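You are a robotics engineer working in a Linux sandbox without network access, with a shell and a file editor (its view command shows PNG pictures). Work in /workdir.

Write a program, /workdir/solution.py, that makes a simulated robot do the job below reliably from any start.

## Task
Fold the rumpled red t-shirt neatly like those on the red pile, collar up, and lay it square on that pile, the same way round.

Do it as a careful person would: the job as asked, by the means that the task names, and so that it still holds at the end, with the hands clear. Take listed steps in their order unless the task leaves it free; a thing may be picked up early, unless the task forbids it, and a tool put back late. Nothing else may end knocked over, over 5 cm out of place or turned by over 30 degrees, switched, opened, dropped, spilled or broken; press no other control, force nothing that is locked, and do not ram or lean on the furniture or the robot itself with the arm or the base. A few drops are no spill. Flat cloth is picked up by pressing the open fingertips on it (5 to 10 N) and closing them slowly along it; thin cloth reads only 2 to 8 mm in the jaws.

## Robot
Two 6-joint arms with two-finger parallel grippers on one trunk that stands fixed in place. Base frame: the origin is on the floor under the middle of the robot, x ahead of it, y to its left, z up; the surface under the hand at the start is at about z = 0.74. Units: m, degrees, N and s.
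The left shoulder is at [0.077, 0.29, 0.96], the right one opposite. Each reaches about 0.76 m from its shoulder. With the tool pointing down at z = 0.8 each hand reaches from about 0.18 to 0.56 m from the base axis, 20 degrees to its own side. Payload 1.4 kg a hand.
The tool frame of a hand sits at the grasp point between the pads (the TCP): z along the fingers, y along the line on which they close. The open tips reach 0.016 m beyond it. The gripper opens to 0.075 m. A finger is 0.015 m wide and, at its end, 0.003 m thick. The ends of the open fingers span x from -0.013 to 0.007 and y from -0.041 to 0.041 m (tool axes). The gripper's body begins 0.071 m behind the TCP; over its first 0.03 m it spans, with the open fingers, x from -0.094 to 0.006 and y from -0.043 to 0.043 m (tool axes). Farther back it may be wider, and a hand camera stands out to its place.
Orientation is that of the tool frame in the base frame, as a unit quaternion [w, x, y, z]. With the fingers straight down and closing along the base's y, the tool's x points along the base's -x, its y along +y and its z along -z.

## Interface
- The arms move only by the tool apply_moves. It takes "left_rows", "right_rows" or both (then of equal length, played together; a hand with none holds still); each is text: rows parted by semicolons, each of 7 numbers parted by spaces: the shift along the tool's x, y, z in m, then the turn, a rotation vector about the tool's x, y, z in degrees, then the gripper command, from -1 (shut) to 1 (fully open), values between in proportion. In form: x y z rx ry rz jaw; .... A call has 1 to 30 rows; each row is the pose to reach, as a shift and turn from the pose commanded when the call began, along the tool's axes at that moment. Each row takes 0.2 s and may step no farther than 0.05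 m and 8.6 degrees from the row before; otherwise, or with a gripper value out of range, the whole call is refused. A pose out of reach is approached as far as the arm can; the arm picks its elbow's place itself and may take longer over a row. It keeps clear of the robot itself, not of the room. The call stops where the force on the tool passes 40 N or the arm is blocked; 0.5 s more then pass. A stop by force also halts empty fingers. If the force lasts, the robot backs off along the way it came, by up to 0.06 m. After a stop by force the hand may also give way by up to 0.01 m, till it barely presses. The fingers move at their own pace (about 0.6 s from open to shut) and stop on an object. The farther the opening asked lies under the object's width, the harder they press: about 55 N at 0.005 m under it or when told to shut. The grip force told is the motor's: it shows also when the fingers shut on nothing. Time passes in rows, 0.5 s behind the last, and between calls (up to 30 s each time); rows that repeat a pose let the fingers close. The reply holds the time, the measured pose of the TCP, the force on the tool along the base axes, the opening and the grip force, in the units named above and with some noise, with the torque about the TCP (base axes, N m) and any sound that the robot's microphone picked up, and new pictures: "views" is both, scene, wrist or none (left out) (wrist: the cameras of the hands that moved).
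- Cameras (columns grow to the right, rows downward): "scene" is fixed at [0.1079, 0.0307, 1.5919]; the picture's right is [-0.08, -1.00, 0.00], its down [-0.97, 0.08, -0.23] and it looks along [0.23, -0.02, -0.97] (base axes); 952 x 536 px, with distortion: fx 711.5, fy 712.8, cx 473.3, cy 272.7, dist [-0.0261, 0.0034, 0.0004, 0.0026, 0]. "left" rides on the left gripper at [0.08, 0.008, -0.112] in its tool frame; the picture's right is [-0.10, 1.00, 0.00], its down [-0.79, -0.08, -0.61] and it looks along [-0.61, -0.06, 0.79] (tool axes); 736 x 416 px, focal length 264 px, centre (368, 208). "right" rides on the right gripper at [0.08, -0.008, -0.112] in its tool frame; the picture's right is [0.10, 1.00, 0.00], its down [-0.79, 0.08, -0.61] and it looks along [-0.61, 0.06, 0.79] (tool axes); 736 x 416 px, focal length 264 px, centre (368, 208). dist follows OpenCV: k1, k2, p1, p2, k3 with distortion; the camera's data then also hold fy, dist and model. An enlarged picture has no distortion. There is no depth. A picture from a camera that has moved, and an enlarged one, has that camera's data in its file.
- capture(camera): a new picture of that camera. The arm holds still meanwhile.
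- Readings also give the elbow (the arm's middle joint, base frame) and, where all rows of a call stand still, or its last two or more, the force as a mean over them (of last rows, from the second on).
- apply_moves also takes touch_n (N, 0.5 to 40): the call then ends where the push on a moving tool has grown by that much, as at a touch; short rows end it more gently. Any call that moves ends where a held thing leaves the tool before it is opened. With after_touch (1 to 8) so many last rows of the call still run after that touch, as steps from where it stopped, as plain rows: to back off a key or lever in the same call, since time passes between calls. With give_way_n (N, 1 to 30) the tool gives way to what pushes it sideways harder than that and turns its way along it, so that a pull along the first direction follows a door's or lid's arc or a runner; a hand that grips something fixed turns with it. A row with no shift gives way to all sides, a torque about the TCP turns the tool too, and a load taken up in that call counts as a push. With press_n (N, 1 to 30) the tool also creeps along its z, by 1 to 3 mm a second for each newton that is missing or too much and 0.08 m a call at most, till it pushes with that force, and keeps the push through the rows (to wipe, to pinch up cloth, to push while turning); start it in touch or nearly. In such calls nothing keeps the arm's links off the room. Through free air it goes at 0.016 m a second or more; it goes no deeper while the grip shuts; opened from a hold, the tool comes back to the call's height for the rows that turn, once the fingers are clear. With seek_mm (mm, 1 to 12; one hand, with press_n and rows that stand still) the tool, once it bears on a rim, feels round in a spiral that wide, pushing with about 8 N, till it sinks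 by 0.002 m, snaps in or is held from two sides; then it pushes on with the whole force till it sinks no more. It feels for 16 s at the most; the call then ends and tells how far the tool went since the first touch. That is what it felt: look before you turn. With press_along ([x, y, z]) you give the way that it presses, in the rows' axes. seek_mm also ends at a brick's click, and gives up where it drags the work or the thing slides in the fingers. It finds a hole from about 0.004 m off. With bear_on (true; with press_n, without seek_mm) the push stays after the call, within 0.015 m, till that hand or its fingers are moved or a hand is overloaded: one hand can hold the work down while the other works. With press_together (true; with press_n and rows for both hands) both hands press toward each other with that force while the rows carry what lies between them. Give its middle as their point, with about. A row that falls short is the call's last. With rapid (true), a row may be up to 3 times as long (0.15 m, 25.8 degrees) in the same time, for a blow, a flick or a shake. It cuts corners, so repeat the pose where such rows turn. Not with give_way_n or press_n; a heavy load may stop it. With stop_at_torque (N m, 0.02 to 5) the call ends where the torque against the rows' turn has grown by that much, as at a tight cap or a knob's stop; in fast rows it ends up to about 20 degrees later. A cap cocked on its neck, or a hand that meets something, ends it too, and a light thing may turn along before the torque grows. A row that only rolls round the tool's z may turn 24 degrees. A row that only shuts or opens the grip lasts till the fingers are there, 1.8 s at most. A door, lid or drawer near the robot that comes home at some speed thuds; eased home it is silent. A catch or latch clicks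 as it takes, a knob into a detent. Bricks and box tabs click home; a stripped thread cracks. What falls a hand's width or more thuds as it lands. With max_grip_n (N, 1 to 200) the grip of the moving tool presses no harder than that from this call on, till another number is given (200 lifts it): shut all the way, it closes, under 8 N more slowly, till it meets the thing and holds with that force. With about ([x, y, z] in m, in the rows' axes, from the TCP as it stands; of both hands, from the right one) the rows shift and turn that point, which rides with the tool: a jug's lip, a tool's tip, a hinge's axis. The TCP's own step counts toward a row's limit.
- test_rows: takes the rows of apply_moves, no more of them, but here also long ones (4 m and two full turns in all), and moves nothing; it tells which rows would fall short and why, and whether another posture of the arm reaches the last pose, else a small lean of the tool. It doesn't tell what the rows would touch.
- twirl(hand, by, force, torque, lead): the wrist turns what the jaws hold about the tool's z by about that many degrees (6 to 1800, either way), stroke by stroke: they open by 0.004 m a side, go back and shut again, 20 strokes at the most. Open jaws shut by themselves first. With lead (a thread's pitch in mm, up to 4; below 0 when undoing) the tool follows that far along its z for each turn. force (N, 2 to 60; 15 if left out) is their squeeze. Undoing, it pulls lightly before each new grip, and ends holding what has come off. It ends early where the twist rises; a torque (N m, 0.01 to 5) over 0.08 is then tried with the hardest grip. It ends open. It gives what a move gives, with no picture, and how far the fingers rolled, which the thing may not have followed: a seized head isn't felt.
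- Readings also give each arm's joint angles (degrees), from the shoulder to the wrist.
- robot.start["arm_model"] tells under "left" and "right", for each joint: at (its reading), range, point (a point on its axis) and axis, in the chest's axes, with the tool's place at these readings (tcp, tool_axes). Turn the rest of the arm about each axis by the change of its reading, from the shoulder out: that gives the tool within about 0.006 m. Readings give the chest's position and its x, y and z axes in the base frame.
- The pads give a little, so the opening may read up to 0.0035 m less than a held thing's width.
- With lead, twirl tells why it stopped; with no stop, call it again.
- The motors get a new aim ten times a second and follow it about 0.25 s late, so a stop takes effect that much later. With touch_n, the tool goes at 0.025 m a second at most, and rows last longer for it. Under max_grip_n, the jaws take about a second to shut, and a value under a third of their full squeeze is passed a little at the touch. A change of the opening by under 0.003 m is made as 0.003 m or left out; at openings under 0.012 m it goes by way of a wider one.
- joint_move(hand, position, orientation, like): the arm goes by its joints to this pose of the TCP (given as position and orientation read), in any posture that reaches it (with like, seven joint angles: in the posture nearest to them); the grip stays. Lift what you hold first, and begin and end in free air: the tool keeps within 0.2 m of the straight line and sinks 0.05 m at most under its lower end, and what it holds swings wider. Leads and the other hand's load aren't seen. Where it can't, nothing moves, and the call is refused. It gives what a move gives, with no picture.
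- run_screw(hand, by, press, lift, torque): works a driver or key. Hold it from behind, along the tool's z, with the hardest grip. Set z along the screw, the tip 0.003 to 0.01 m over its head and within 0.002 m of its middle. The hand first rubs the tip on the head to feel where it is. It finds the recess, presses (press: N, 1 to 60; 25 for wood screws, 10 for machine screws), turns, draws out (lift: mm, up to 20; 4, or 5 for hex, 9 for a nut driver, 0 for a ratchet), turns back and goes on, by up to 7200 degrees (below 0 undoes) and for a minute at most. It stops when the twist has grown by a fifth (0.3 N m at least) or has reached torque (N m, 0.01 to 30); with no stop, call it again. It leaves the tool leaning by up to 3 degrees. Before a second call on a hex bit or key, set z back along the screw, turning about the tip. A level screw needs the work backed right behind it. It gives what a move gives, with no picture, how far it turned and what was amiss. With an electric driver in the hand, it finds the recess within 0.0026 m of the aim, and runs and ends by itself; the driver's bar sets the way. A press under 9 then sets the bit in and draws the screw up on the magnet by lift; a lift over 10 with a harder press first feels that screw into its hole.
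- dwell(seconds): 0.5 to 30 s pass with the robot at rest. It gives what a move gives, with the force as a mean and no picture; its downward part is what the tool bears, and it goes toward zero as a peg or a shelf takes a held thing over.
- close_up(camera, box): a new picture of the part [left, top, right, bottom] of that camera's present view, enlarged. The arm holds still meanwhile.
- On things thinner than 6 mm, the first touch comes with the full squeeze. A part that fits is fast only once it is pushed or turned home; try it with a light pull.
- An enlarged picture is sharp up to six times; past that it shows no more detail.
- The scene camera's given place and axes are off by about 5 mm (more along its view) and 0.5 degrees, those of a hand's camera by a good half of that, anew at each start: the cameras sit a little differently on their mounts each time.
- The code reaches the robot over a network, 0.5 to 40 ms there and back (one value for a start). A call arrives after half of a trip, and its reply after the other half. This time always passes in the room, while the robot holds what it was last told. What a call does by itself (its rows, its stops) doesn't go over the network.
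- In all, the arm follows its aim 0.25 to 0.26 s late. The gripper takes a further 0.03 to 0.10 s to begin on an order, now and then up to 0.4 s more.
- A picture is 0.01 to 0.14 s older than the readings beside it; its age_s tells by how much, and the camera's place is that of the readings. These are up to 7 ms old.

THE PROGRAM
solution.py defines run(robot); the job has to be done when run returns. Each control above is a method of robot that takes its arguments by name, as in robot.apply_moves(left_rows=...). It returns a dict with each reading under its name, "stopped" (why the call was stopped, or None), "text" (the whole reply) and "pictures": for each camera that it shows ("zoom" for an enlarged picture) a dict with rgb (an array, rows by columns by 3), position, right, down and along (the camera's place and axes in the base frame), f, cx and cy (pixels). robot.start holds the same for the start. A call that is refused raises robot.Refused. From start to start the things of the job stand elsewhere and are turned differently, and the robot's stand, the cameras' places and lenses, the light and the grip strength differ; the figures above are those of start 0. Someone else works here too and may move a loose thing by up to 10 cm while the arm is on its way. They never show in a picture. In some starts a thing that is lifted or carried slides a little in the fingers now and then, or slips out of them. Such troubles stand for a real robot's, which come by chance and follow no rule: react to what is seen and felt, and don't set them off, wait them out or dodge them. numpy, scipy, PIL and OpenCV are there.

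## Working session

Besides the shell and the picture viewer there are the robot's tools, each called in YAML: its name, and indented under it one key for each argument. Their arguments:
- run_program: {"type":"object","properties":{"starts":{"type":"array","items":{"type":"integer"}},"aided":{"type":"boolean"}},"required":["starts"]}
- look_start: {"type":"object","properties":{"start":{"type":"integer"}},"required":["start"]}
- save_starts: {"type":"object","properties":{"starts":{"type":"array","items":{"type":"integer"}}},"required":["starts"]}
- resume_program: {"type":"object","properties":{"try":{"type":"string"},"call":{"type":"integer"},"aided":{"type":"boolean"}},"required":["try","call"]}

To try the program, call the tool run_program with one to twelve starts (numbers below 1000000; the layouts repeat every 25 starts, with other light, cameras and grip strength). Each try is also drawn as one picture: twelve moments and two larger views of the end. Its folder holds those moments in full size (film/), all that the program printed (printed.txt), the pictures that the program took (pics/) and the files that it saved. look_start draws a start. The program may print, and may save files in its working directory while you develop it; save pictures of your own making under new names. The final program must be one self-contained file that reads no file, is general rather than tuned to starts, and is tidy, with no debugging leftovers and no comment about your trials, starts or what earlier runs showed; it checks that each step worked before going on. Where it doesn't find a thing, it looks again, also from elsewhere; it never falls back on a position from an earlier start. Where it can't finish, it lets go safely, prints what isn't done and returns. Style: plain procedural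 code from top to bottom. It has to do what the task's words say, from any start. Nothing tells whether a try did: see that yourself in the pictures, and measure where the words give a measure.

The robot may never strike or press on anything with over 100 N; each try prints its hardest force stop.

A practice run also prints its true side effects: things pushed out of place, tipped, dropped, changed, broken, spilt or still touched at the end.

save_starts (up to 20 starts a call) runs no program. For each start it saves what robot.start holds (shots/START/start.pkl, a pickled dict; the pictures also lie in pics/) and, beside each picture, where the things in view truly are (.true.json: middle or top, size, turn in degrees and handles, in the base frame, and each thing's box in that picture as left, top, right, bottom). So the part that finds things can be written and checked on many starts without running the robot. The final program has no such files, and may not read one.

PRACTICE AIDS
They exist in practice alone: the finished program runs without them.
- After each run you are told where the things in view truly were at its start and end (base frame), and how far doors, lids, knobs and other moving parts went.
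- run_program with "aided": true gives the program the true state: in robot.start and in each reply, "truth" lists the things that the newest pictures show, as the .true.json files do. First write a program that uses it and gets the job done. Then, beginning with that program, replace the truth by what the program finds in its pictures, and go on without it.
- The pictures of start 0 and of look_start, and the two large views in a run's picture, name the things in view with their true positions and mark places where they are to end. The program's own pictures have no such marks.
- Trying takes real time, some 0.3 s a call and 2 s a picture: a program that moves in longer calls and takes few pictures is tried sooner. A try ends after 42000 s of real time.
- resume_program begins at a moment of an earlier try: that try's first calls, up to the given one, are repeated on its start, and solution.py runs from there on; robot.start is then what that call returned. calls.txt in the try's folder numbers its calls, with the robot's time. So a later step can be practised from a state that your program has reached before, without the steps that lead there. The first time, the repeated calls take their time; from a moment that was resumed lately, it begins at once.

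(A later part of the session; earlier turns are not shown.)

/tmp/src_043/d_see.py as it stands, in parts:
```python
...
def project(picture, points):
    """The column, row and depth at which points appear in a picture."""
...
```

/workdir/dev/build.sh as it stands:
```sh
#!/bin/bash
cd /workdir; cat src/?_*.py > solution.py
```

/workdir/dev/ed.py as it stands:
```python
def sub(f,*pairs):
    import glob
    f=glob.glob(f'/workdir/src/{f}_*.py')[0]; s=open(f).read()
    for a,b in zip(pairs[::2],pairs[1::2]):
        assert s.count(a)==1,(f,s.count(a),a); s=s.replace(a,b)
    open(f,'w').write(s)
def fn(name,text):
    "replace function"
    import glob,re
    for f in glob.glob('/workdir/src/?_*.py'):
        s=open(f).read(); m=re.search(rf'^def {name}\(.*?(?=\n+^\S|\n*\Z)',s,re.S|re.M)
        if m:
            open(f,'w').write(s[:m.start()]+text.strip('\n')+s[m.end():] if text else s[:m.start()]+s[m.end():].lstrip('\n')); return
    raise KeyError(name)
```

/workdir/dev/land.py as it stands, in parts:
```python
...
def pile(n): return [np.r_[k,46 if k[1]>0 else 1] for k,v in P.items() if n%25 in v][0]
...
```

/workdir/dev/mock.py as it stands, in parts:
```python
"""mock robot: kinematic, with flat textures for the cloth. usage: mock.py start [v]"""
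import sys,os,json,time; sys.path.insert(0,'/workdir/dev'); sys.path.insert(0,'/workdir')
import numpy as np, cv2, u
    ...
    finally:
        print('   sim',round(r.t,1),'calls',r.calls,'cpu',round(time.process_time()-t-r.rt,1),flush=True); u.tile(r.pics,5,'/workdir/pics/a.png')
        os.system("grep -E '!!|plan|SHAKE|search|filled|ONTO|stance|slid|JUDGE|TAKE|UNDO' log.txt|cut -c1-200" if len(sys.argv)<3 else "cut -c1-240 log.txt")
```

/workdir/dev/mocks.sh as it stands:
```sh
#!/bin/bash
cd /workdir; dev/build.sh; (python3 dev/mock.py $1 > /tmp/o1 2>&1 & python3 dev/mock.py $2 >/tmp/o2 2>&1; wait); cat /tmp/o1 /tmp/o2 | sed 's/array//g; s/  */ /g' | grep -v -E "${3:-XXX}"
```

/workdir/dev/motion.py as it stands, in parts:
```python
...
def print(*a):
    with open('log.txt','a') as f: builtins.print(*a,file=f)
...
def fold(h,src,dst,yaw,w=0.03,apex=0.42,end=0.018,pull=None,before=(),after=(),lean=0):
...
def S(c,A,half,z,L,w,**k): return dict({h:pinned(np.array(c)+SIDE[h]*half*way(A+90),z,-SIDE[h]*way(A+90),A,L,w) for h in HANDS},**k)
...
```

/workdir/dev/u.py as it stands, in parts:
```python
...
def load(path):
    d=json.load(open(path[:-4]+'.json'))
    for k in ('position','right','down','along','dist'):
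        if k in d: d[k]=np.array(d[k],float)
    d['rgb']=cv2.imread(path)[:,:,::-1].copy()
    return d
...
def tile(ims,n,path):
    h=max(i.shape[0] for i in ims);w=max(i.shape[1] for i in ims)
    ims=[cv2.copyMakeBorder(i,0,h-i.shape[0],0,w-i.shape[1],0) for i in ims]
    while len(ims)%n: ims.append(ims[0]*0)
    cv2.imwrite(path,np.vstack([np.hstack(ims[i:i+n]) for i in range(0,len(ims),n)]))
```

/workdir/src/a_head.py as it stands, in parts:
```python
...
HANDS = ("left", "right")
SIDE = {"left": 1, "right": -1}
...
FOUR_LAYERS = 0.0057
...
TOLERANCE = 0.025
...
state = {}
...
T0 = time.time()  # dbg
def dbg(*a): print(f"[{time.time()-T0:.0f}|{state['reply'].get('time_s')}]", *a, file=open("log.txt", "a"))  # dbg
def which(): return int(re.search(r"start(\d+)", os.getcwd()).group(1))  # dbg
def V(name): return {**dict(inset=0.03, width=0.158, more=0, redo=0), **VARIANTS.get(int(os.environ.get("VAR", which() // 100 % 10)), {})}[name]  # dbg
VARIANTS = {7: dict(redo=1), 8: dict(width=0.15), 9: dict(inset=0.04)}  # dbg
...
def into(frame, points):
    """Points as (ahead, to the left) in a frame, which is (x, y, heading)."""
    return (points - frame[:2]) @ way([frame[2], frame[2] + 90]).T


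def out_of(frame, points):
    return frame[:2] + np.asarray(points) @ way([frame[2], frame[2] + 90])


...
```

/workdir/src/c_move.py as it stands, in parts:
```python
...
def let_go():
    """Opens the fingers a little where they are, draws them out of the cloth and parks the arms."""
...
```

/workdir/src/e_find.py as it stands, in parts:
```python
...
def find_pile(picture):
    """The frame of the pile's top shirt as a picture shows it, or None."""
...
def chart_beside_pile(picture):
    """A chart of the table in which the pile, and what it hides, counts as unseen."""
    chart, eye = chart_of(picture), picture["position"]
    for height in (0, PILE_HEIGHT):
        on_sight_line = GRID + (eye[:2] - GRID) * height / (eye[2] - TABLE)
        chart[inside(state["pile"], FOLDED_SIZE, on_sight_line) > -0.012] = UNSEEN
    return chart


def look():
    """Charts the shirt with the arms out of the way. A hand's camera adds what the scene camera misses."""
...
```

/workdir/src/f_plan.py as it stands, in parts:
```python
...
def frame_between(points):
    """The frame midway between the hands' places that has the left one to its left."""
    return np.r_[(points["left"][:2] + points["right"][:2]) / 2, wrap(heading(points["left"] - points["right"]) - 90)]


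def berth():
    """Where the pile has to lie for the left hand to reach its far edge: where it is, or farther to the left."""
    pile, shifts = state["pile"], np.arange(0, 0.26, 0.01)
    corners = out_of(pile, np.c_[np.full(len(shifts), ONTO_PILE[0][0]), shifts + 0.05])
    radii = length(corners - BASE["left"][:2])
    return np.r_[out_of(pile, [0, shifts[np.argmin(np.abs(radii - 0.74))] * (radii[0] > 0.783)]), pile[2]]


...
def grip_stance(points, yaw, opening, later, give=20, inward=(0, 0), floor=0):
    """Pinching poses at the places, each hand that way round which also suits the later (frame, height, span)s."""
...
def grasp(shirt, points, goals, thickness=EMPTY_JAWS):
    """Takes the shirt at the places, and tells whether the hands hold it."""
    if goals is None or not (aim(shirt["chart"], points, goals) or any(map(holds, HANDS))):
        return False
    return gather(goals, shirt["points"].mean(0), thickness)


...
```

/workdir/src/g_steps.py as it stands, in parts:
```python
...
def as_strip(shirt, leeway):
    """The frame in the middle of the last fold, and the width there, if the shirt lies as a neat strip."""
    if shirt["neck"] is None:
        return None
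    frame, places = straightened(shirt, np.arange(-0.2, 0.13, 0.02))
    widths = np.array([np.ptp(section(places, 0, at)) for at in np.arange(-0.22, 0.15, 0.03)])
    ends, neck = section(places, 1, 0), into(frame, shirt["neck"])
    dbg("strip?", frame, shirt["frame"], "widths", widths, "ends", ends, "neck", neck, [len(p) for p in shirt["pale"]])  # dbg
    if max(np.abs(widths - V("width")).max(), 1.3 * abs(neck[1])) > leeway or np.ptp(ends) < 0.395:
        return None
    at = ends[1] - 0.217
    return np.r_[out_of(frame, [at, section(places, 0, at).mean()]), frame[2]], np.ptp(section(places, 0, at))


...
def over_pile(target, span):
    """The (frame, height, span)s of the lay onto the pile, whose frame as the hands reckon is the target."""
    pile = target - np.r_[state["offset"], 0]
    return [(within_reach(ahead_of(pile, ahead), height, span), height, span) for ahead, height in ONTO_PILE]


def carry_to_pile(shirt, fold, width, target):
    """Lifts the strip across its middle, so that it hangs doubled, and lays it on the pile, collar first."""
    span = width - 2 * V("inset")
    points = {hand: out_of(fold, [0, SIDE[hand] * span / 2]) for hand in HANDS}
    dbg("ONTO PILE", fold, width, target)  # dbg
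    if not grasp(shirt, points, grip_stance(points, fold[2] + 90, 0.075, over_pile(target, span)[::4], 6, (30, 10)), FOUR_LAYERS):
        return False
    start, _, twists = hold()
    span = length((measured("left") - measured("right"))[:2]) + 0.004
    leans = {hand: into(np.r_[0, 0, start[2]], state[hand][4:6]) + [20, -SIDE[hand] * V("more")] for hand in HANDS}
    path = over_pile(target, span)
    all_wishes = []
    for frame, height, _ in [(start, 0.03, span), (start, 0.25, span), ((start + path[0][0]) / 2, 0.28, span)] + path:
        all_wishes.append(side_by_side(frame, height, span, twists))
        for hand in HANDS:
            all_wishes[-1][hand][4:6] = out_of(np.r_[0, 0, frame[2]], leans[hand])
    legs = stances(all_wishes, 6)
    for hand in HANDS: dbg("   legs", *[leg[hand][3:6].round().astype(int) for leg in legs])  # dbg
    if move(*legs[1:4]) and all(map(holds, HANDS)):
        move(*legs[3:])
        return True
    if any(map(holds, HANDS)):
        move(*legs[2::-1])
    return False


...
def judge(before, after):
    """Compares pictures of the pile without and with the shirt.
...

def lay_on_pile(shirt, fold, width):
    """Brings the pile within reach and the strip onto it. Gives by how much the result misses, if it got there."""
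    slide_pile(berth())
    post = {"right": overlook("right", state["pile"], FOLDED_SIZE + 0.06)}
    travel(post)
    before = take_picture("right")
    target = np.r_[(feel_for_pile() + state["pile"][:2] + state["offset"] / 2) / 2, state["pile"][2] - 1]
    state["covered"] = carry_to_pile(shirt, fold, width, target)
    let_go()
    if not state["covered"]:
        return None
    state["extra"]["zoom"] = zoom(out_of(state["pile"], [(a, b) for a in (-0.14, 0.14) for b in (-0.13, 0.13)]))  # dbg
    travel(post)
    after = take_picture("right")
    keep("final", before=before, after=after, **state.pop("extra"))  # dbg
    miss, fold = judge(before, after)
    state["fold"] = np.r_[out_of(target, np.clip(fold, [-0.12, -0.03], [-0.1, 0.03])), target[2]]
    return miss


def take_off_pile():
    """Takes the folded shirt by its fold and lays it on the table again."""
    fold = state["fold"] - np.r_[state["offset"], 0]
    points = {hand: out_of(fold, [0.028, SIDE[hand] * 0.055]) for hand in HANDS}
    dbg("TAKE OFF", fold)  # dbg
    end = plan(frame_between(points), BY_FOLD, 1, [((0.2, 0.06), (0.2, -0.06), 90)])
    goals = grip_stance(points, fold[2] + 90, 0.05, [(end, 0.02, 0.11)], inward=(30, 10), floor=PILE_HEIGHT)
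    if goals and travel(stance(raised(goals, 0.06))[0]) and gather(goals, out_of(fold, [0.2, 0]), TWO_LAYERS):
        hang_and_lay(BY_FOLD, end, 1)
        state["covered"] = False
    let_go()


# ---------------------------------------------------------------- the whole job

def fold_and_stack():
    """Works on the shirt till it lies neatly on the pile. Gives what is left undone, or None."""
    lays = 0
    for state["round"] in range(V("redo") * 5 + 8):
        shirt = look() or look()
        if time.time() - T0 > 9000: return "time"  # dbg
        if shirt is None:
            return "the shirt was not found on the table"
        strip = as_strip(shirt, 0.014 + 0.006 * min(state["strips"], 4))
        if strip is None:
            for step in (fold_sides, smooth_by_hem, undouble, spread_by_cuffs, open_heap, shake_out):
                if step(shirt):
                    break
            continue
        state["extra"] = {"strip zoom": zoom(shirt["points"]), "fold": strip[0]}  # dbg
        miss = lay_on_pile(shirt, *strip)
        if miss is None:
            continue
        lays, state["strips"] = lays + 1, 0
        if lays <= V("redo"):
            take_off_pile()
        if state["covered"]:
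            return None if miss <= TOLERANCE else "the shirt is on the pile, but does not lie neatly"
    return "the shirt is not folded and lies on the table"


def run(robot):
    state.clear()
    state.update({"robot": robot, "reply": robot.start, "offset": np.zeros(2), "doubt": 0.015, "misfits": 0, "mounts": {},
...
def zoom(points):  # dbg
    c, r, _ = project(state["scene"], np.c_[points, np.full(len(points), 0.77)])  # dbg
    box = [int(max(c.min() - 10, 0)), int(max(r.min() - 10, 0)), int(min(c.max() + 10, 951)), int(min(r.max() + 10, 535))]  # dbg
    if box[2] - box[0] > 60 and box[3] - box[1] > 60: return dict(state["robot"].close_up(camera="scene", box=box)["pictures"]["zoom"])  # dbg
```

```bash
cd /workdir; cat > dev/jv.py <<'E'
#!/usr/bin/env python3
"""jv.py glob cols: before/after wrist pictures of the pile from above, with the judged outline"""
import sys,glob,pickle; sys.path.insert(0,'/workdir'); sys.path.insert(0,'/workdir/dev')
import numpy as np, cv2, solution as S, u
S.dbg=lambda *a: print(*[np.round(x) if isinstance(x,np.ndarray) else x for x in a])
def top(p,fr,z,n=320):
    g=np.stack(np.meshgrid((n/2-np.arange(n))*.001,(n/2-np.arange(n))*.001,indexing='ij'),-1)
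    c,r,_=S.project(p,np.dstack([S.out_of(fr,g),np.full((n,n),S.TABLE+z)]))
    return cv2.remap(p['rgb'],c.astype(np.float32),r.astype(np.float32),cv2.INTER_CUBIC)[...,::-1].copy()
T=[]
for f in sorted(glob.glob(f'/workdir/runs/{sys.argv[1]}/k*_final.pkl')):
    d=pickle.load(open(f,'rb')); S.state.clear(); S.state.update(d['state']); print(f.split('/')[3],end=' ')
    S.judge(d['before'],d['after'])
    fr=S.find_pile(d['before']); fr=S.state['pile'] if fr is None else fr
    print('   eye',S.into(fr,d['before']['position'][:2]),d['before']['position'][2])
    for p,z in ((d['before'],0.042),(d['after'],0.051)):
        im=top(p,fr,z); cv2.rectangle(im,(160-91,160-111),(160+91,160+111),(0,255,0),1); cv2.putText(im,f.split('/')[3][4:],(2,12),0,0.45,(0,0,0),1); T.append(im)
u.tile(T,int(sys.argv[2]),'/workdir/pics/a.png')
E
chmod +x dev/jv.py; dev/jv.py '043_start[34]*' 4 | dev/f 200
```

```text
043_start300 JUDGE size [259 203] low [-131 -94] high [127 108] out 9 neck [87 -6] hull [-66 5] miss 37
 eye [-.071 -.008] 1.1608
043_start302 JUDGE size [238 201] low [-119 -95] high [119 107] out 10 neck [84 -2] hull [-57 12] miss 19
 eye [-.213 -.003] 1.1204
043_start309 JUDGE size [253 241] low [-160 -108] high [93 132] out 8 neck [74 -2] hull [-128 21] miss 59
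 eye [-.201 -.004] 1.1191
043_start401 JUDGE size [235 208] low [-125 -98] high [110 110] out 12 neck [79 -5] hull [-68 9] miss 26
 eye [-.23 -.039] 1.1183
043_start405 JUDGE size [237 189] low [-134 -90] high [104 99] out 4 neck [79 3] hull [-75 -1] miss 23
 eye [-.218 -.052] 1.1198
043_start411 JUDGE size [249 222] low [-132 -110] high [117 112] out 7 neck [71 -1] hull [-68 -4] miss 40
 eye [-.23 -.007] 1.1241
```

View /workdir/pics/a.png

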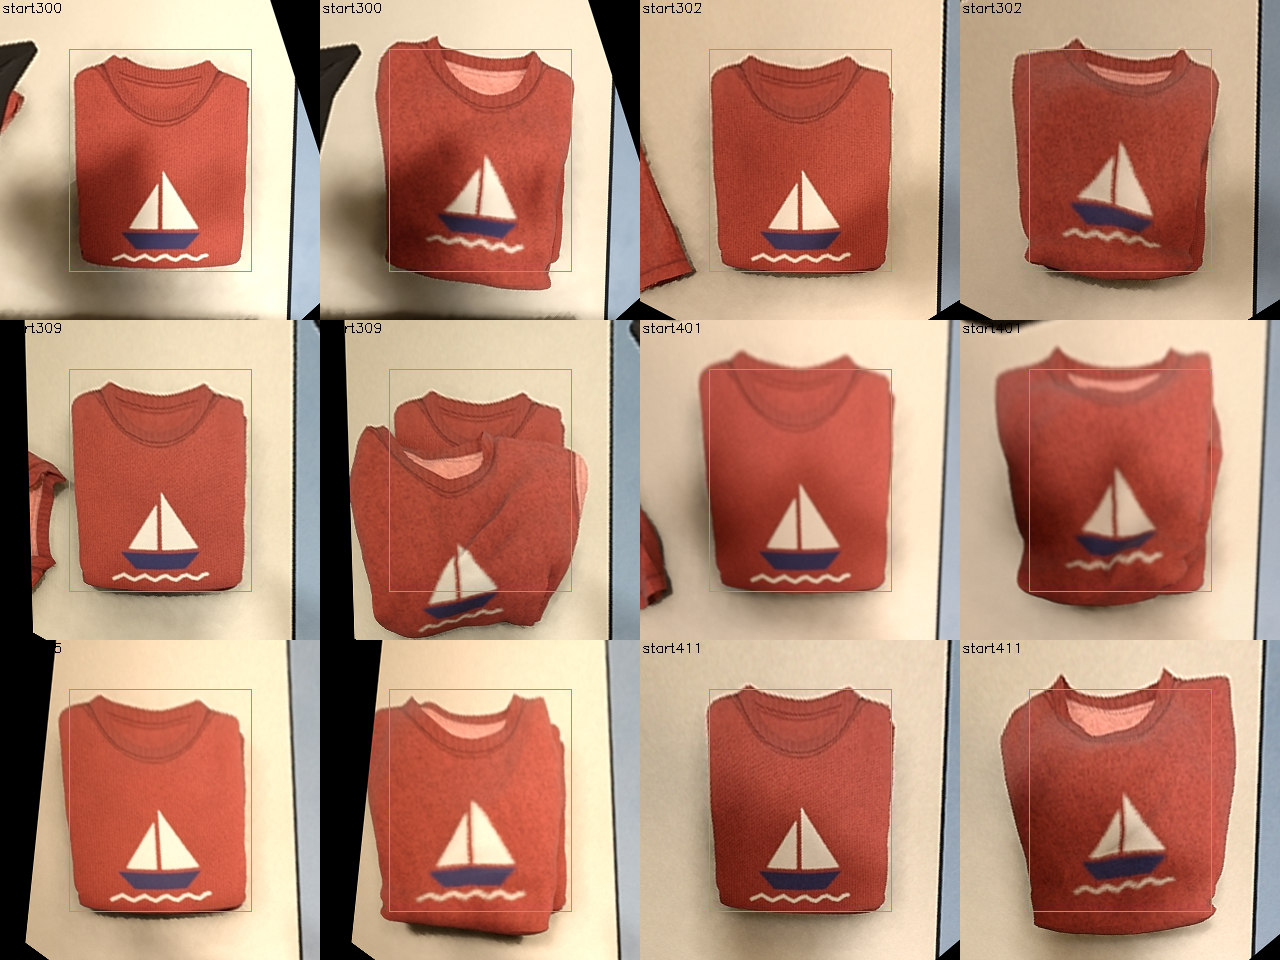

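```bash
cd /workdir; grep -n "ends\[1\] -" /tmp/src_043/*.py; python3 - <<'E'
import sys; sys.path.insert(0,'dev')
from ed import *
sub('g','at = ends[1] - 0.217','at = ends[1] - V("upper")')
sub('a','dict(inset=0.03, width=0.158, more=0, redo=0)','dict(inset=0.03, width=0.158, more=0, redo=0, upper=0.213)')
sub('g','''def carry_to_pile(shirt, fold, width, target):
    """Lifts the strip across its middle, so that it hangs doubled, and lays it on the pile, collar first."""
    span = width - 2 * V("inset")
    points = {hand: out_of(fold, [0, SIDE[hand] * span / 2]) for hand in HANDS}
    dbg("ONTO PILE", fold, width, target)  # dbg
    if not grasp(shirt, points, grip_stance(points, fold[2] + 90, 0.075, over_pile(target, span)[::4], 6, (30, 10)), FOUR_LAYERS):
''','''def across_strip(fold, width):
    """The places and poses for pinching the strip on its last fold, so that the jaws catch the turned-under sides too."""
    span = width - 2 * V("inset")
    points = {hand: out_of(fold, [0, SIDE[hand] * span / 2]) for hand in HANDS}
    return points, grip_stance(points, fold[2] + 90, 0.075, over_pile(berth(), span)[::4], 6, (30, 10))


def carry_to_pile(shirt, points, goals, target):
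    """Lifts the strip across its middle, so that it hangs doubled, and lays it on the pile, collar first."""
    dbg("ONTO PILE", frame_between(points), target)  # dbg
    if not grasp(shirt, points, goals, FOUR_LAYERS):
''','def lay_on_pile(shirt, fold, width):','def lay_on_pile(shirt, points, goals):','carry_to_pile(shirt, fold, width, target)\n    let_go','carry_to_pile(shirt, points, goals, target)\n    let_go')
fn('fold_and_stack','''
def fold_and_stack():
    """Works on the shirt till it lies neatly on the pile. Gives what is left undone, or None."""
    lays = 0
    for state["round"] in range(12):
        shirt = look() or look()
        if time.time() - T0 > 9000: return "time"  # dbg
        if shirt is None:
            return "the shirt was not found on the table"
        strip = as_strip(shirt, 0.014 + 0.006 * min(state["strips"], 4))
        points, goals = across_strip(*strip) if strip else (None, None)
        if goals is None:
            for step in (fold_sides, smooth_by_hem, undouble, spread_by_cuffs, open_heap, shake_out):
                if step(shirt):
                    break
            continue
        state["extra"] = {"strip zoom": zoom(shirt["points"]), "fold": strip[0]}  # dbg
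        miss = lay_on_pile(shirt, points, goals)
        if miss is None:
            continue
        lays, state["strips"] = lays + 1, 0
        if lays <= V("redo"): miss = 1  # dbg
        if miss <= TOLERANCE:
            return None
        if lays == 2 or not (take_off_pile() or take_off_pile()):
            return "the shirt is on the pile, but does not lie neatly"
    return "the shirt is not folded and lies on the table"
''')
sub('g','''        state["covered"] = False
    let_go()
''','''        state["covered"] = False
    let_go()
    return not state["covered"]
''')
E
VAR=7 dev/mocks.sh 0 8 'stance|plan' | dev/f 190; dev/build.sh
```

```text
/tmp/src_043/g_steps.py:129:    at = ends[1] - 0.228
== start 0 pile [.333 -.297 1] heap [.372 .009 .] off [.01 .008 .]
 landed [-.09 -.001] .6
 landed [-.09 -.001] .6
Done: the shirt lies folded on the pile.
 sim 232.3 calls 105 cpu 6.9
[5|98.1] ONTO PILE [.415 .055 56.503] [.329 -.297 1.586]
[6|120.6] JUDGE size [230.111 189.952] low [-115.417 -96.182] high [114.694 93.77] out 9 neck [82.672 -11.446] hull [-61.016 -1.899] miss 13
[6|120.6] TAKE OFF [.204 -.306 1.586]
[6|139.7] UNDOUBLE {'left': ([.482 .046]) 'right': ([.464 -.069])} .01254194575007397
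[8|179.2] UNDOUBLE {'left': ([.537 .061]) 'right': ([.465 -.03])} .16156456247248094
[9|206.9] ONTO PILE [.416 .056 56.542] [.329 -.297 1.586]
[10|229.4] JUDGE size [230.115 189.87] low [-115.427 -96.207] high [114.689 93.663] out 9 neck [82.318 -11.424] hull [-61.11 -1.12] miss 13
== start 8 pile [.433 -.497 1] heap [.408 -.215 -34.133] off [-.008 .007 .]
 landed [-.088 -.] .0
 landed [-.088 .] .0
Done: the shirt lies folded on the pile.
 sim 210.3 calls 93 cpu 5.6
[5|104.8] slid [.437 -.31 1.998] [.005 .003]
[5|111.4] ONTO PILE [.468 -.019 3.428] [.428 -.304 .998]
[6|133.9] JUDGE size [231.408 187.257] low [-116.557 -95.542] high [114.851 91.715] out 7 neck [82.953 -11.018] hull [-59.817 -4.353] miss 11
[6|133.9] TAKE OFF [.322 -.317 .998]
[6|152.8] UNDOUBLE {'left': ([.54  .009]) 'right': ([.52  -.106])} .01249206061077627
[8|179.1] ONTO PILE [.476 -.041 -10.904] [.427 -.303 .998]
[8|201.2] JUDGE size [230.139 187.531] low [-117.293 -95.165] high [112.846 92.366] out 7 neck [82.462 -10.897] hull [-60.471 -2.814] miss 11
[8|210.3] slid [.443 -.503 1.998] [.003 -.]
```

run_program:
  starts: [700,813,901,905,808,809]

```text
start 700: the program ran to its end; ended at 328 s after 208 calls; force stops 0; side effects: none; picture: runs/044_start700/film.png
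truly, at the start (base frame, m): red t-shirt middle [0.372, 0.009, 0.762], its own corners (two of the hem, then the upper outer ends) [[0.334, -0.031, 0.743], [0.374, 0.016, 0.742], [0.426, -0.036, 0.741], [0.289, 0.1, 0.741]], the middle of its top edge [0.402, 0.059, 0.742], 22% lying open; folded red t-shirt middle [0.333, -0.297, 0.771], turned -89.0 degrees; folded red t-shirt middle [0.344, -0.304, 0.75], turned -91.0 degrees
truly, at the end (base frame, m): red t-shirt middle [0.474, -0.003, 0.747], its own corners (two of the hem, then the upper outer ends) [[0.278, -0.18, 0.744], [0.265, 0.138, 0.742], [0.597, 0.224, 0.751], [0.58, -0.218, 0.741]], the middle of its top edge [0.496, 0.01, 0.742], 73% lying open; bolt pack middle [0.23, -0.547, 0.748], turned -83.0 degrees; flat card box right front ear middle [0.191, -0.72, 0.741], turned to -0.0 degrees (shut 90.0, open 0.0); fuse pack middle [0.305, -0.547, 0.748], turned -95.0 degrees; flat card box inner wall middle [0.31, -0.657, 0.741], turned to -0.0 degrees (shut 90.0, open 0.0); flat card box wall top middle [0.31, -0.688, 0.741], turned to -0.0 degrees (shut 90.0, open 0.0); flat card box front wall middle [0.31, -0.719, 0.741], turned to -0.0 degrees (shut 90.0, open 0.0); balancer pack middle [0.385, -0.547, 0.749], turned -86.0 degrees; flat card box right side middle [0.191, -0.82, 0.741], turned to -0.0 degrees (shut 90.0, open 0.0); flat card box middle [0.31, -0.82, 0.741], turned -180.0 degrees; folded red t-shirt middle [0.333, -0.297, 0.771], turned -89.0 degrees; folded red t-shirt middle [0.344, -0.304, 0.75], turned -91.0 degrees; flat card box right back ear middle [0.191, -0.92, 0.741], turned to 0.0 degrees (shut 90.0, open 0.0); flat card box left side middle [0.429, -0.82, 0.741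], turned to -0.0 degrees (shut 90.0, open 0.0); flat card box back wall middle [0.31, -0.922, 0.741], turned to -0.0 degrees (shut 90.0, open 0.0)
truly, parts that move: flat card box inner wall turns from 90 (shut) to 0 (open) degrees: -0 at the start, -0 to -0 on the way, -0 at the end; flat card box wall top turns from 90 (shut) to 0 (open) degrees: -0 at the start, -0 to -0 on the way, -0 at the end; flat card box front wall turns from 90 (shut) to 0 (open) degrees: -0 at the start, -0 to -0 on the way, -0 at the end; flat card box left front ear turns from 90 (shut) to 0 (open) degrees: -0 at the start, -0 to -0 on the way, -0 at the end; flat card box left side turns from 90 (shut) to 0 (open) degrees: -0 at the start, -0 to -0 on the way, -0 at the end; flat card box back wall turns from 90 (shut) to 0 (open) degrees: -0 at the start, -0 to -0 on the way, -0 at the end; flat card box right front ear turns from 90 (shut) to 0 (open) degrees: -0 at the start, -0 to -0 on the way, -0 at the end; flat card box right side turns from 90 (shut) to 0 (open) degrees: -0 at the start, -0 to -0 on the way, -0 at the end
Not done: the shirt is not folded and lies on the table.

start 813: the program ran to its end; ended at 315 s after 200 calls; force stops 0; side effects: none; picture: runs/044_start813/film.png
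truly, at the start (base frame, m): red t-shirt middle [0.331, 0.148, 0.762], its own corners (two of the hem, then the upper outer ends) [[0.281, 0.123, 0.743], [0.335, 0.154, 0.742], [0.366, 0.087, 0.741], [0.284, 0.261, 0.742]], the middle of its top edge [0.376, 0.184, 0.742], 22% lying open; folded red t-shirt middle [0.333, -0.197, 0.771], turned -89.0 degrees; folded red t-shirt middle [0.344, -0.204, 0.75], turned -91.0 degrees
truly, at the end (base frame, m): red t-shirt middle [0.3, 0.171, 0.748], its own corners (two of the hem, then the upper outer ends) [[0.23, 0.4, 0.742], [0.296, 0.339, 0.742], [0.305, -0.006, 0.745], [0.485, 0.208, 0.741]], the middle of its top edge [0.341, -0.009, 0.742], 56% lying open; flat card box right front ear middle [0.191, -0.62, 0.741], turned to -0.0 degrees (shut 90.0, open 0.0); flat card box right side middle [0.191, -0.72, 0.741], turned to -0.0 degrees (shut 90.0, open 0.0); bolt pack middle [0.23, -0.447, 0.748], turned -83.0 degrees; flat card box wall top middle [0.31, -0.588, 0.741], turned to -0.0 degrees (shut 90.0, open 0.0); flat card box front wall middle [0.31, -0.619, 0.741], turned to -0.0 degrees (shut 90.0, open 0.0); flat card box inner wall middle [0.31, -0.557, 0.741], turned to -0.0 degrees (shut 90.0, open 0.0); fuse pack middle [0.305, -0.447, 0.748], turned -95.0 degrees; flat card box middle [0.31, -0.72, 0.741], turned -180.0 degrees; flat card box right back ear middle [0.191, -0.82, 0.741], turned to 0.0 degrees (shut 90.0, open 0.0); balancer pack middle [0.385, -0.447, 0.749], turned -86.0 degrees; flat card box back wall middle [0.31, -0.822, 0.741], turned to -0.0 degrees (shut 90.0, open 0.0); flat card box left front ear middle [0.429, -0.62, 0.741], turned to -0.0 degrees (shut 90.0, open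 0.0); flat card box left side middle [0.429, -0.72, 0.741], turned to -0.0 degrees (shut 90.0, open 0.0); flat card box right lid wing middle [0.202, -0.922, 0.741], turned to 0.0 degrees (shut 90.0, open 0.0); flat card box lid middle [0.31, -0.919, 0.741], turned to -0.0 degrees (shut 90.0, open 0.0)
truly, parts that move: flat card box inner wall turns from 90 (shut) to 0 (open) degrees: -0 at the start, -0 to -0 on the way, -0 at the end; flat card box left front ear turns from 90 (shut) to 0 (open) degrees: -0 at the start, -0 to -0 on the way, -0 at the end; flat card box right front ear turns from 90 (shut) to 0 (open) degrees: -0 at the start, -0 to -0 on the way, -0 at the end; flat card box right side turns from 90 (shut) to 0 (open) degrees: -0 at the start, -0 to -0 on the way, -0 at the end; flat card box wall top turns from 90 (shut) to 0 (open) degrees: -0 at the start, -0 to -0 on the way, -0 at the end; flat card box front wall turns from 90 (shut) to 0 (open) degrees: -0 at the start, -0 to -0 on the way, -0 at the end; flat card box right back ear turns from 90 (shut) to 0 (open) degrees: 0 at the start, 0 to 0 on the way, 0 at the end; flat card box back wall turns from 90 (shut) to 0 (open) degrees: -0 at the start, -0 to -0 on the way, -0 at the end
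Not done: the shirt is not folded and lies on the table.

start 901: the program ran to its end; ended at 317 s after 205 calls; force stops 0; side effects: none; picture: runs/044_start901/film.png
truly, at the start (base frame, m): red t-shirt middle [0.349, 0.043, 0.762], its own corners (two of the hem, then the upper outer ends) [[0.296, 0.026, 0.743], [0.354, 0.048, 0.742], [0.373, -0.023, 0.741], [0.321, 0.163, 0.741]], the middle of its top edge [0.4, 0.071, 0.742], 22% lying open; folded red t-shirt middle [0.383, -0.247, 0.771], turned -89.0 degrees; folded red t-shirt middle [0.394, -0.254, 0.75], turned -91.0 degrees; fuse pack middle [0.355, -0.497, 0.748], turned -95.0 degrees; bolt pack middle [0.28, -0.497, 0.748], turned -83.0 degrees
truly, at the end (base frame, m): red t-shirt middle [0.55, 0.08, 0.748], its own corners (two of the hem, then the upper outer ends) [[0.365, 0.014, 0.742], [0.59, -0.181, 0.749], [0.42, 0.03, 0.743], [0.526, 0.308, 0.741]], the middle of its top edge [0.583, 0.237, 0.742], 54% lying open; bolt pack middle [0.28, -0.497, 0.748], turned -83.0 degrees; flat card box right front ear middle [0.241, -0.67, 0.741], turned to -0.0 degrees (shut 90.0, open 0.0); fuse pack middle [0.355, -0.497, 0.748], turned -95.0 degrees; flat card box inner wall middle [0.36, -0.607, 0.741], turned to -0.0 degrees (shut 90.0, open 0.0); flat card box wall top middle [0.36, -0.638, 0.741], turned to -0.0 degrees (shut 90.0, open 0.0); flat card box right side middle [0.241, -0.77, 0.741], turned to -0.0 degrees (shut 90.0, open 0.0); flat card box front wall middle [0.36, -0.669, 0.741], turned to -0.0 degrees (shut 90.0, open 0.0); balancer pack middle [0.435, -0.497, 0.749], turned -86.0 degrees; flat card box middle [0.36, -0.77, 0.741],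 turned -180.0 degrees; flat card box right back ear middle [0.241, -0.87, 0.741], turned to 0.0 degrees (shut 90.0, open 0.0); flat card box left front ear middle [0.479, -0.67, 0.741], turned to -0.0 degrees (shut 90.0, open 0.0); flat card box back wall middle [0.36, -0.872, 0.741], turned to -0.0 degrees (shut 90.0, open 0.0); folded red t-shirt middle [0.383, -0.247, 0.771], turned -89.0 degrees
truly, parts that move: flat card box inner wall turns from 90 (shut) to 0 (open) degrees: -0 at the start, -0 to -0 on the way, -0 at the end; flat card box right front ear turns from 90 (shut) to 0 (open) degrees: -0 at the start, -0 to -0 on the way, -0 at the end; flat card box wall top turns from 90 (shut) to 0 (open) degrees: -0 at the start, -0 to -0 on the way, -0 at the end; flat card box right side turns from 90 (shut) to 0 (open) degrees: -0 at the start, -0 to -0 on the way, -0 at the end; flat card box front wall turns from 90 (shut) to 0 (open) degrees: -0 at the start, -0 to -0 on the way, -0 at the end; flat card box back wall turns from 90 (shut) to 0 (open) degrees: -0 at the start, -0 to -0 on the way, -0 at the end; flat card box left front ear turns from 90 (shut) to 0 (open) degrees: -0 at the start, -0 to -0 on the way, -0 at the end; flat card box right back ear turns from 90 (shut) to 0 (open) degrees: 0 at the start, 0 to 0 on the way, 0 at the end
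Not done: the shirt is not folded and lies on the table.

start 905: the program ran to its end; ended at 402 s after 287 calls; force stops 1, the hardest at 40 N; side effects: none; picture: runs/044_start905/film.png
truly, at the start (base frame, m): red t-shirt middle [0.491, -0.148, 0.762], its own corners (two of the hem, then the upper outer ends) [[0.446, -0.181, 0.743], [0.494, -0.141, 0.742], [0.536, -0.202, 0.741], [0.424, -0.044, 0.742]], the middle of its top edge [0.529, -0.104, 0.742], 22% lying open; folded red t-shirt middle [0.433, -0.397, 0.771], turned -89.0 degrees; folded red t-shirt middle [0.444, -0.404, 0.75], turned -91.0 degrees
truly, at the end (base frame, m): red t-shirt middle [0.509, -0.04, 0.748], its own corners (two of the hem, then the upper outer ends) [[0.416, -0.108, 0.746], [0.612, -0.26, 0.752], [0.346, -0.164, 0.741], [0.529, 0.189, 0.742]], the middle of its top edge [0.408, 0.083, 0.742], 57% lying open; bolt pack middle [0.33, -0.647, 0.748], turned -83.0 degrees; fuse pack middle [0.405, -0.647, 0.748], turned -95.0 degrees; flat card box right front ear middle [0.291, -0.82, 0.741], turned to -0.0 degrees (shut 90.0, open 0.0); flat card box inner wall middle [0.41, -0.757, 0.741], turned to -0.0 degrees (shut 90.0, open 0.0); flat card box wall top middle [0.41, -0.788, 0.741], turned to -0.0 degrees (shut 90.0, open 0.0); folded red t-shirt middle [0.428, -0.385, 0.771], turned -84.0 degrees; balancer pack middle [0.485, -0.647, 0.749], turned -86.0 degrees; flat card box front wall middle [0.41, -0.819, 0.741], turned to -0.0 degrees (shut 90.0, open 0.0); flat card box right side middle [0.291, -0.92, 0.741], turned to -0.0 degrees (shut 90.0, open 0.0); folded red t-shirt middle [0.441, -0.381, 0.75], turned -85.0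 degrees
truly, parts that move: flat card box inner wall turns from 90 (shut) to 0 (open) degrees: -0 at the start, -0 to -0 on the way, -0 at the end; flat card box wall top turns from 90 (shut) to 0 (open) degrees: -0 at the start, -0 to -0 on the way, -0 at the end; flat card box front wall turns from 90 (shut) to 0 (open) degrees: -0 at the start, -0 to -0 on the way, -0 at the end; flat card box left front ear turns from 90 (shut) to 0 (open) degrees: -0 at the start, -0 to -0 on the way, -0 at the end; flat card box left side turns from 90 (shut) to 0 (open) degrees: -0 at the start, -0 to -0 on the way, -0 at the end; flat card box right front ear turns from 90 (shut) to 0 (open) degrees: -0 at the start, -0 to -0 on the way, -0 at the end; flat card box right side turns from 90 (shut) to 0 (open) degrees: -0 at the start, -0 to -0 on the way, -0 at the end
Not done: the shirt is not folded and lies on the table.

start 808: the program ran to its end; ended at 179 s after 118 calls; force stops 0; side effects: none; picture: runs/044_start808/film.png
truly, at the start (base frame, m): red t-shirt middle [0.408, -0.215, 0.762], its own corners (two of the hem, then the upper outer ends) [[0.353, -0.227, 0.743], [0.413, -0.211, 0.742], [0.426, -0.283, 0.741], [0.389, -0.094, 0.741]], the middle of its top edge [0.46, -0.191, 0.742], 22% lying open; folded red t-shirt middle [0.433, -0.497, 0.771], turned -89.0 degrees; folded red t-shirt middle [0.444, -0.504, 0.75], turned -91.0 degrees
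truly, at the end (base frame, m): red t-shirt middle [0.419, -0.493, 0.795], its own corners (two of the hem, then the upper outer ends) [[0.519, -0.483, 0.786], [0.494, -0.555, 0.794], [0.463, -0.466, 0.79], [0.498, -0.528, 0.798]], the middle of its top edge [0.525, -0.521, 0.784], 27% lying open; bolt pack middle [0.33, -0.747, 0.748], turned -83.0 degrees; folded red t-shirt middle [0.435, -0.487, 0.771], turned -92.0 degrees; fuse pack middle [0.405, -0.747, 0.748], turned -95.0 degrees; folded red t-shirt middle [0.447, -0.496, 0.75], turned -95.0 degrees; flat card box right front ear middle [0.291, -0.92, 0.741], turned to -0.0 degrees (shut 90.0, open 0.0); balancer pack middle [0.485, -0.747, 0.749], turned -86.0 degrees; flat card box inner wall middle [0.41, -0.857, 0.741], turned to -0.0 degrees (shut 90.0, open 0.0)
truly, parts that move: flat card box right front ear turns from 90 (shut) to 0 (open) degrees: -0 at the start, -0 to -0 on the way, -0 at the end; flat card box inner wall turns from 90 (shut) to 0 (open) degrees: -0 at the start, -0 to -0 on the way, -0 at the end; flat card box wall top turns from 90 (shut) to 0 (open) degrees: -0 at the start, -0 to -0 on the way, -0 at the end; flat card box front wall turns from 90 (shut) to 0 (open) degrees: -0 at the start, -0 to -0 on the way, -0 at the end; flat card box left front ear turns from 90 (shut) to 0 (open) degrees: -0 at the start, -0 to -0 on the way, -0 at the end; flat card box left side turns from 90 (shut) to 0 (open) degrees: -0 at the start, -0 to -0 on the way, -0 at the end
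Done: the shirt lies folded on the pile.

start 809: the program ran to its end; ended at 371 s after 236 calls; force stops 0; side effects: none; picture: runs/044_start809/film.png
truly, at the start (base frame, m): red t-shirt middle [0.493, 0.259, 0.762], its own corners (two of the hem, then the upper outer ends) [[0.466, 0.211, 0.743], [0.493, 0.266, 0.742], [0.556, 0.229, 0.741], [0.39, 0.326, 0.742]], the middle of its top edge [0.51, 0.315, 0.742], 22% lying open; folded red t-shirt middle [0.658, 0.026, 0.771], turned -44.0 degrees
truly, at the end (base frame, m): red t-shirt middle [0.5, 0.319, 0.752], its own corners (two of the hem, then the upper outer ends) [[0.524, 0.542, 0.756], [0.417, 0.425, 0.744], [0.567, 0.134, 0.741], [0.384, 0.323, 0.743]], the middle of its top edge [0.5, 0.176, 0.77], 41% lying open
Not done: the shirt is not folded and lies on the table.
```

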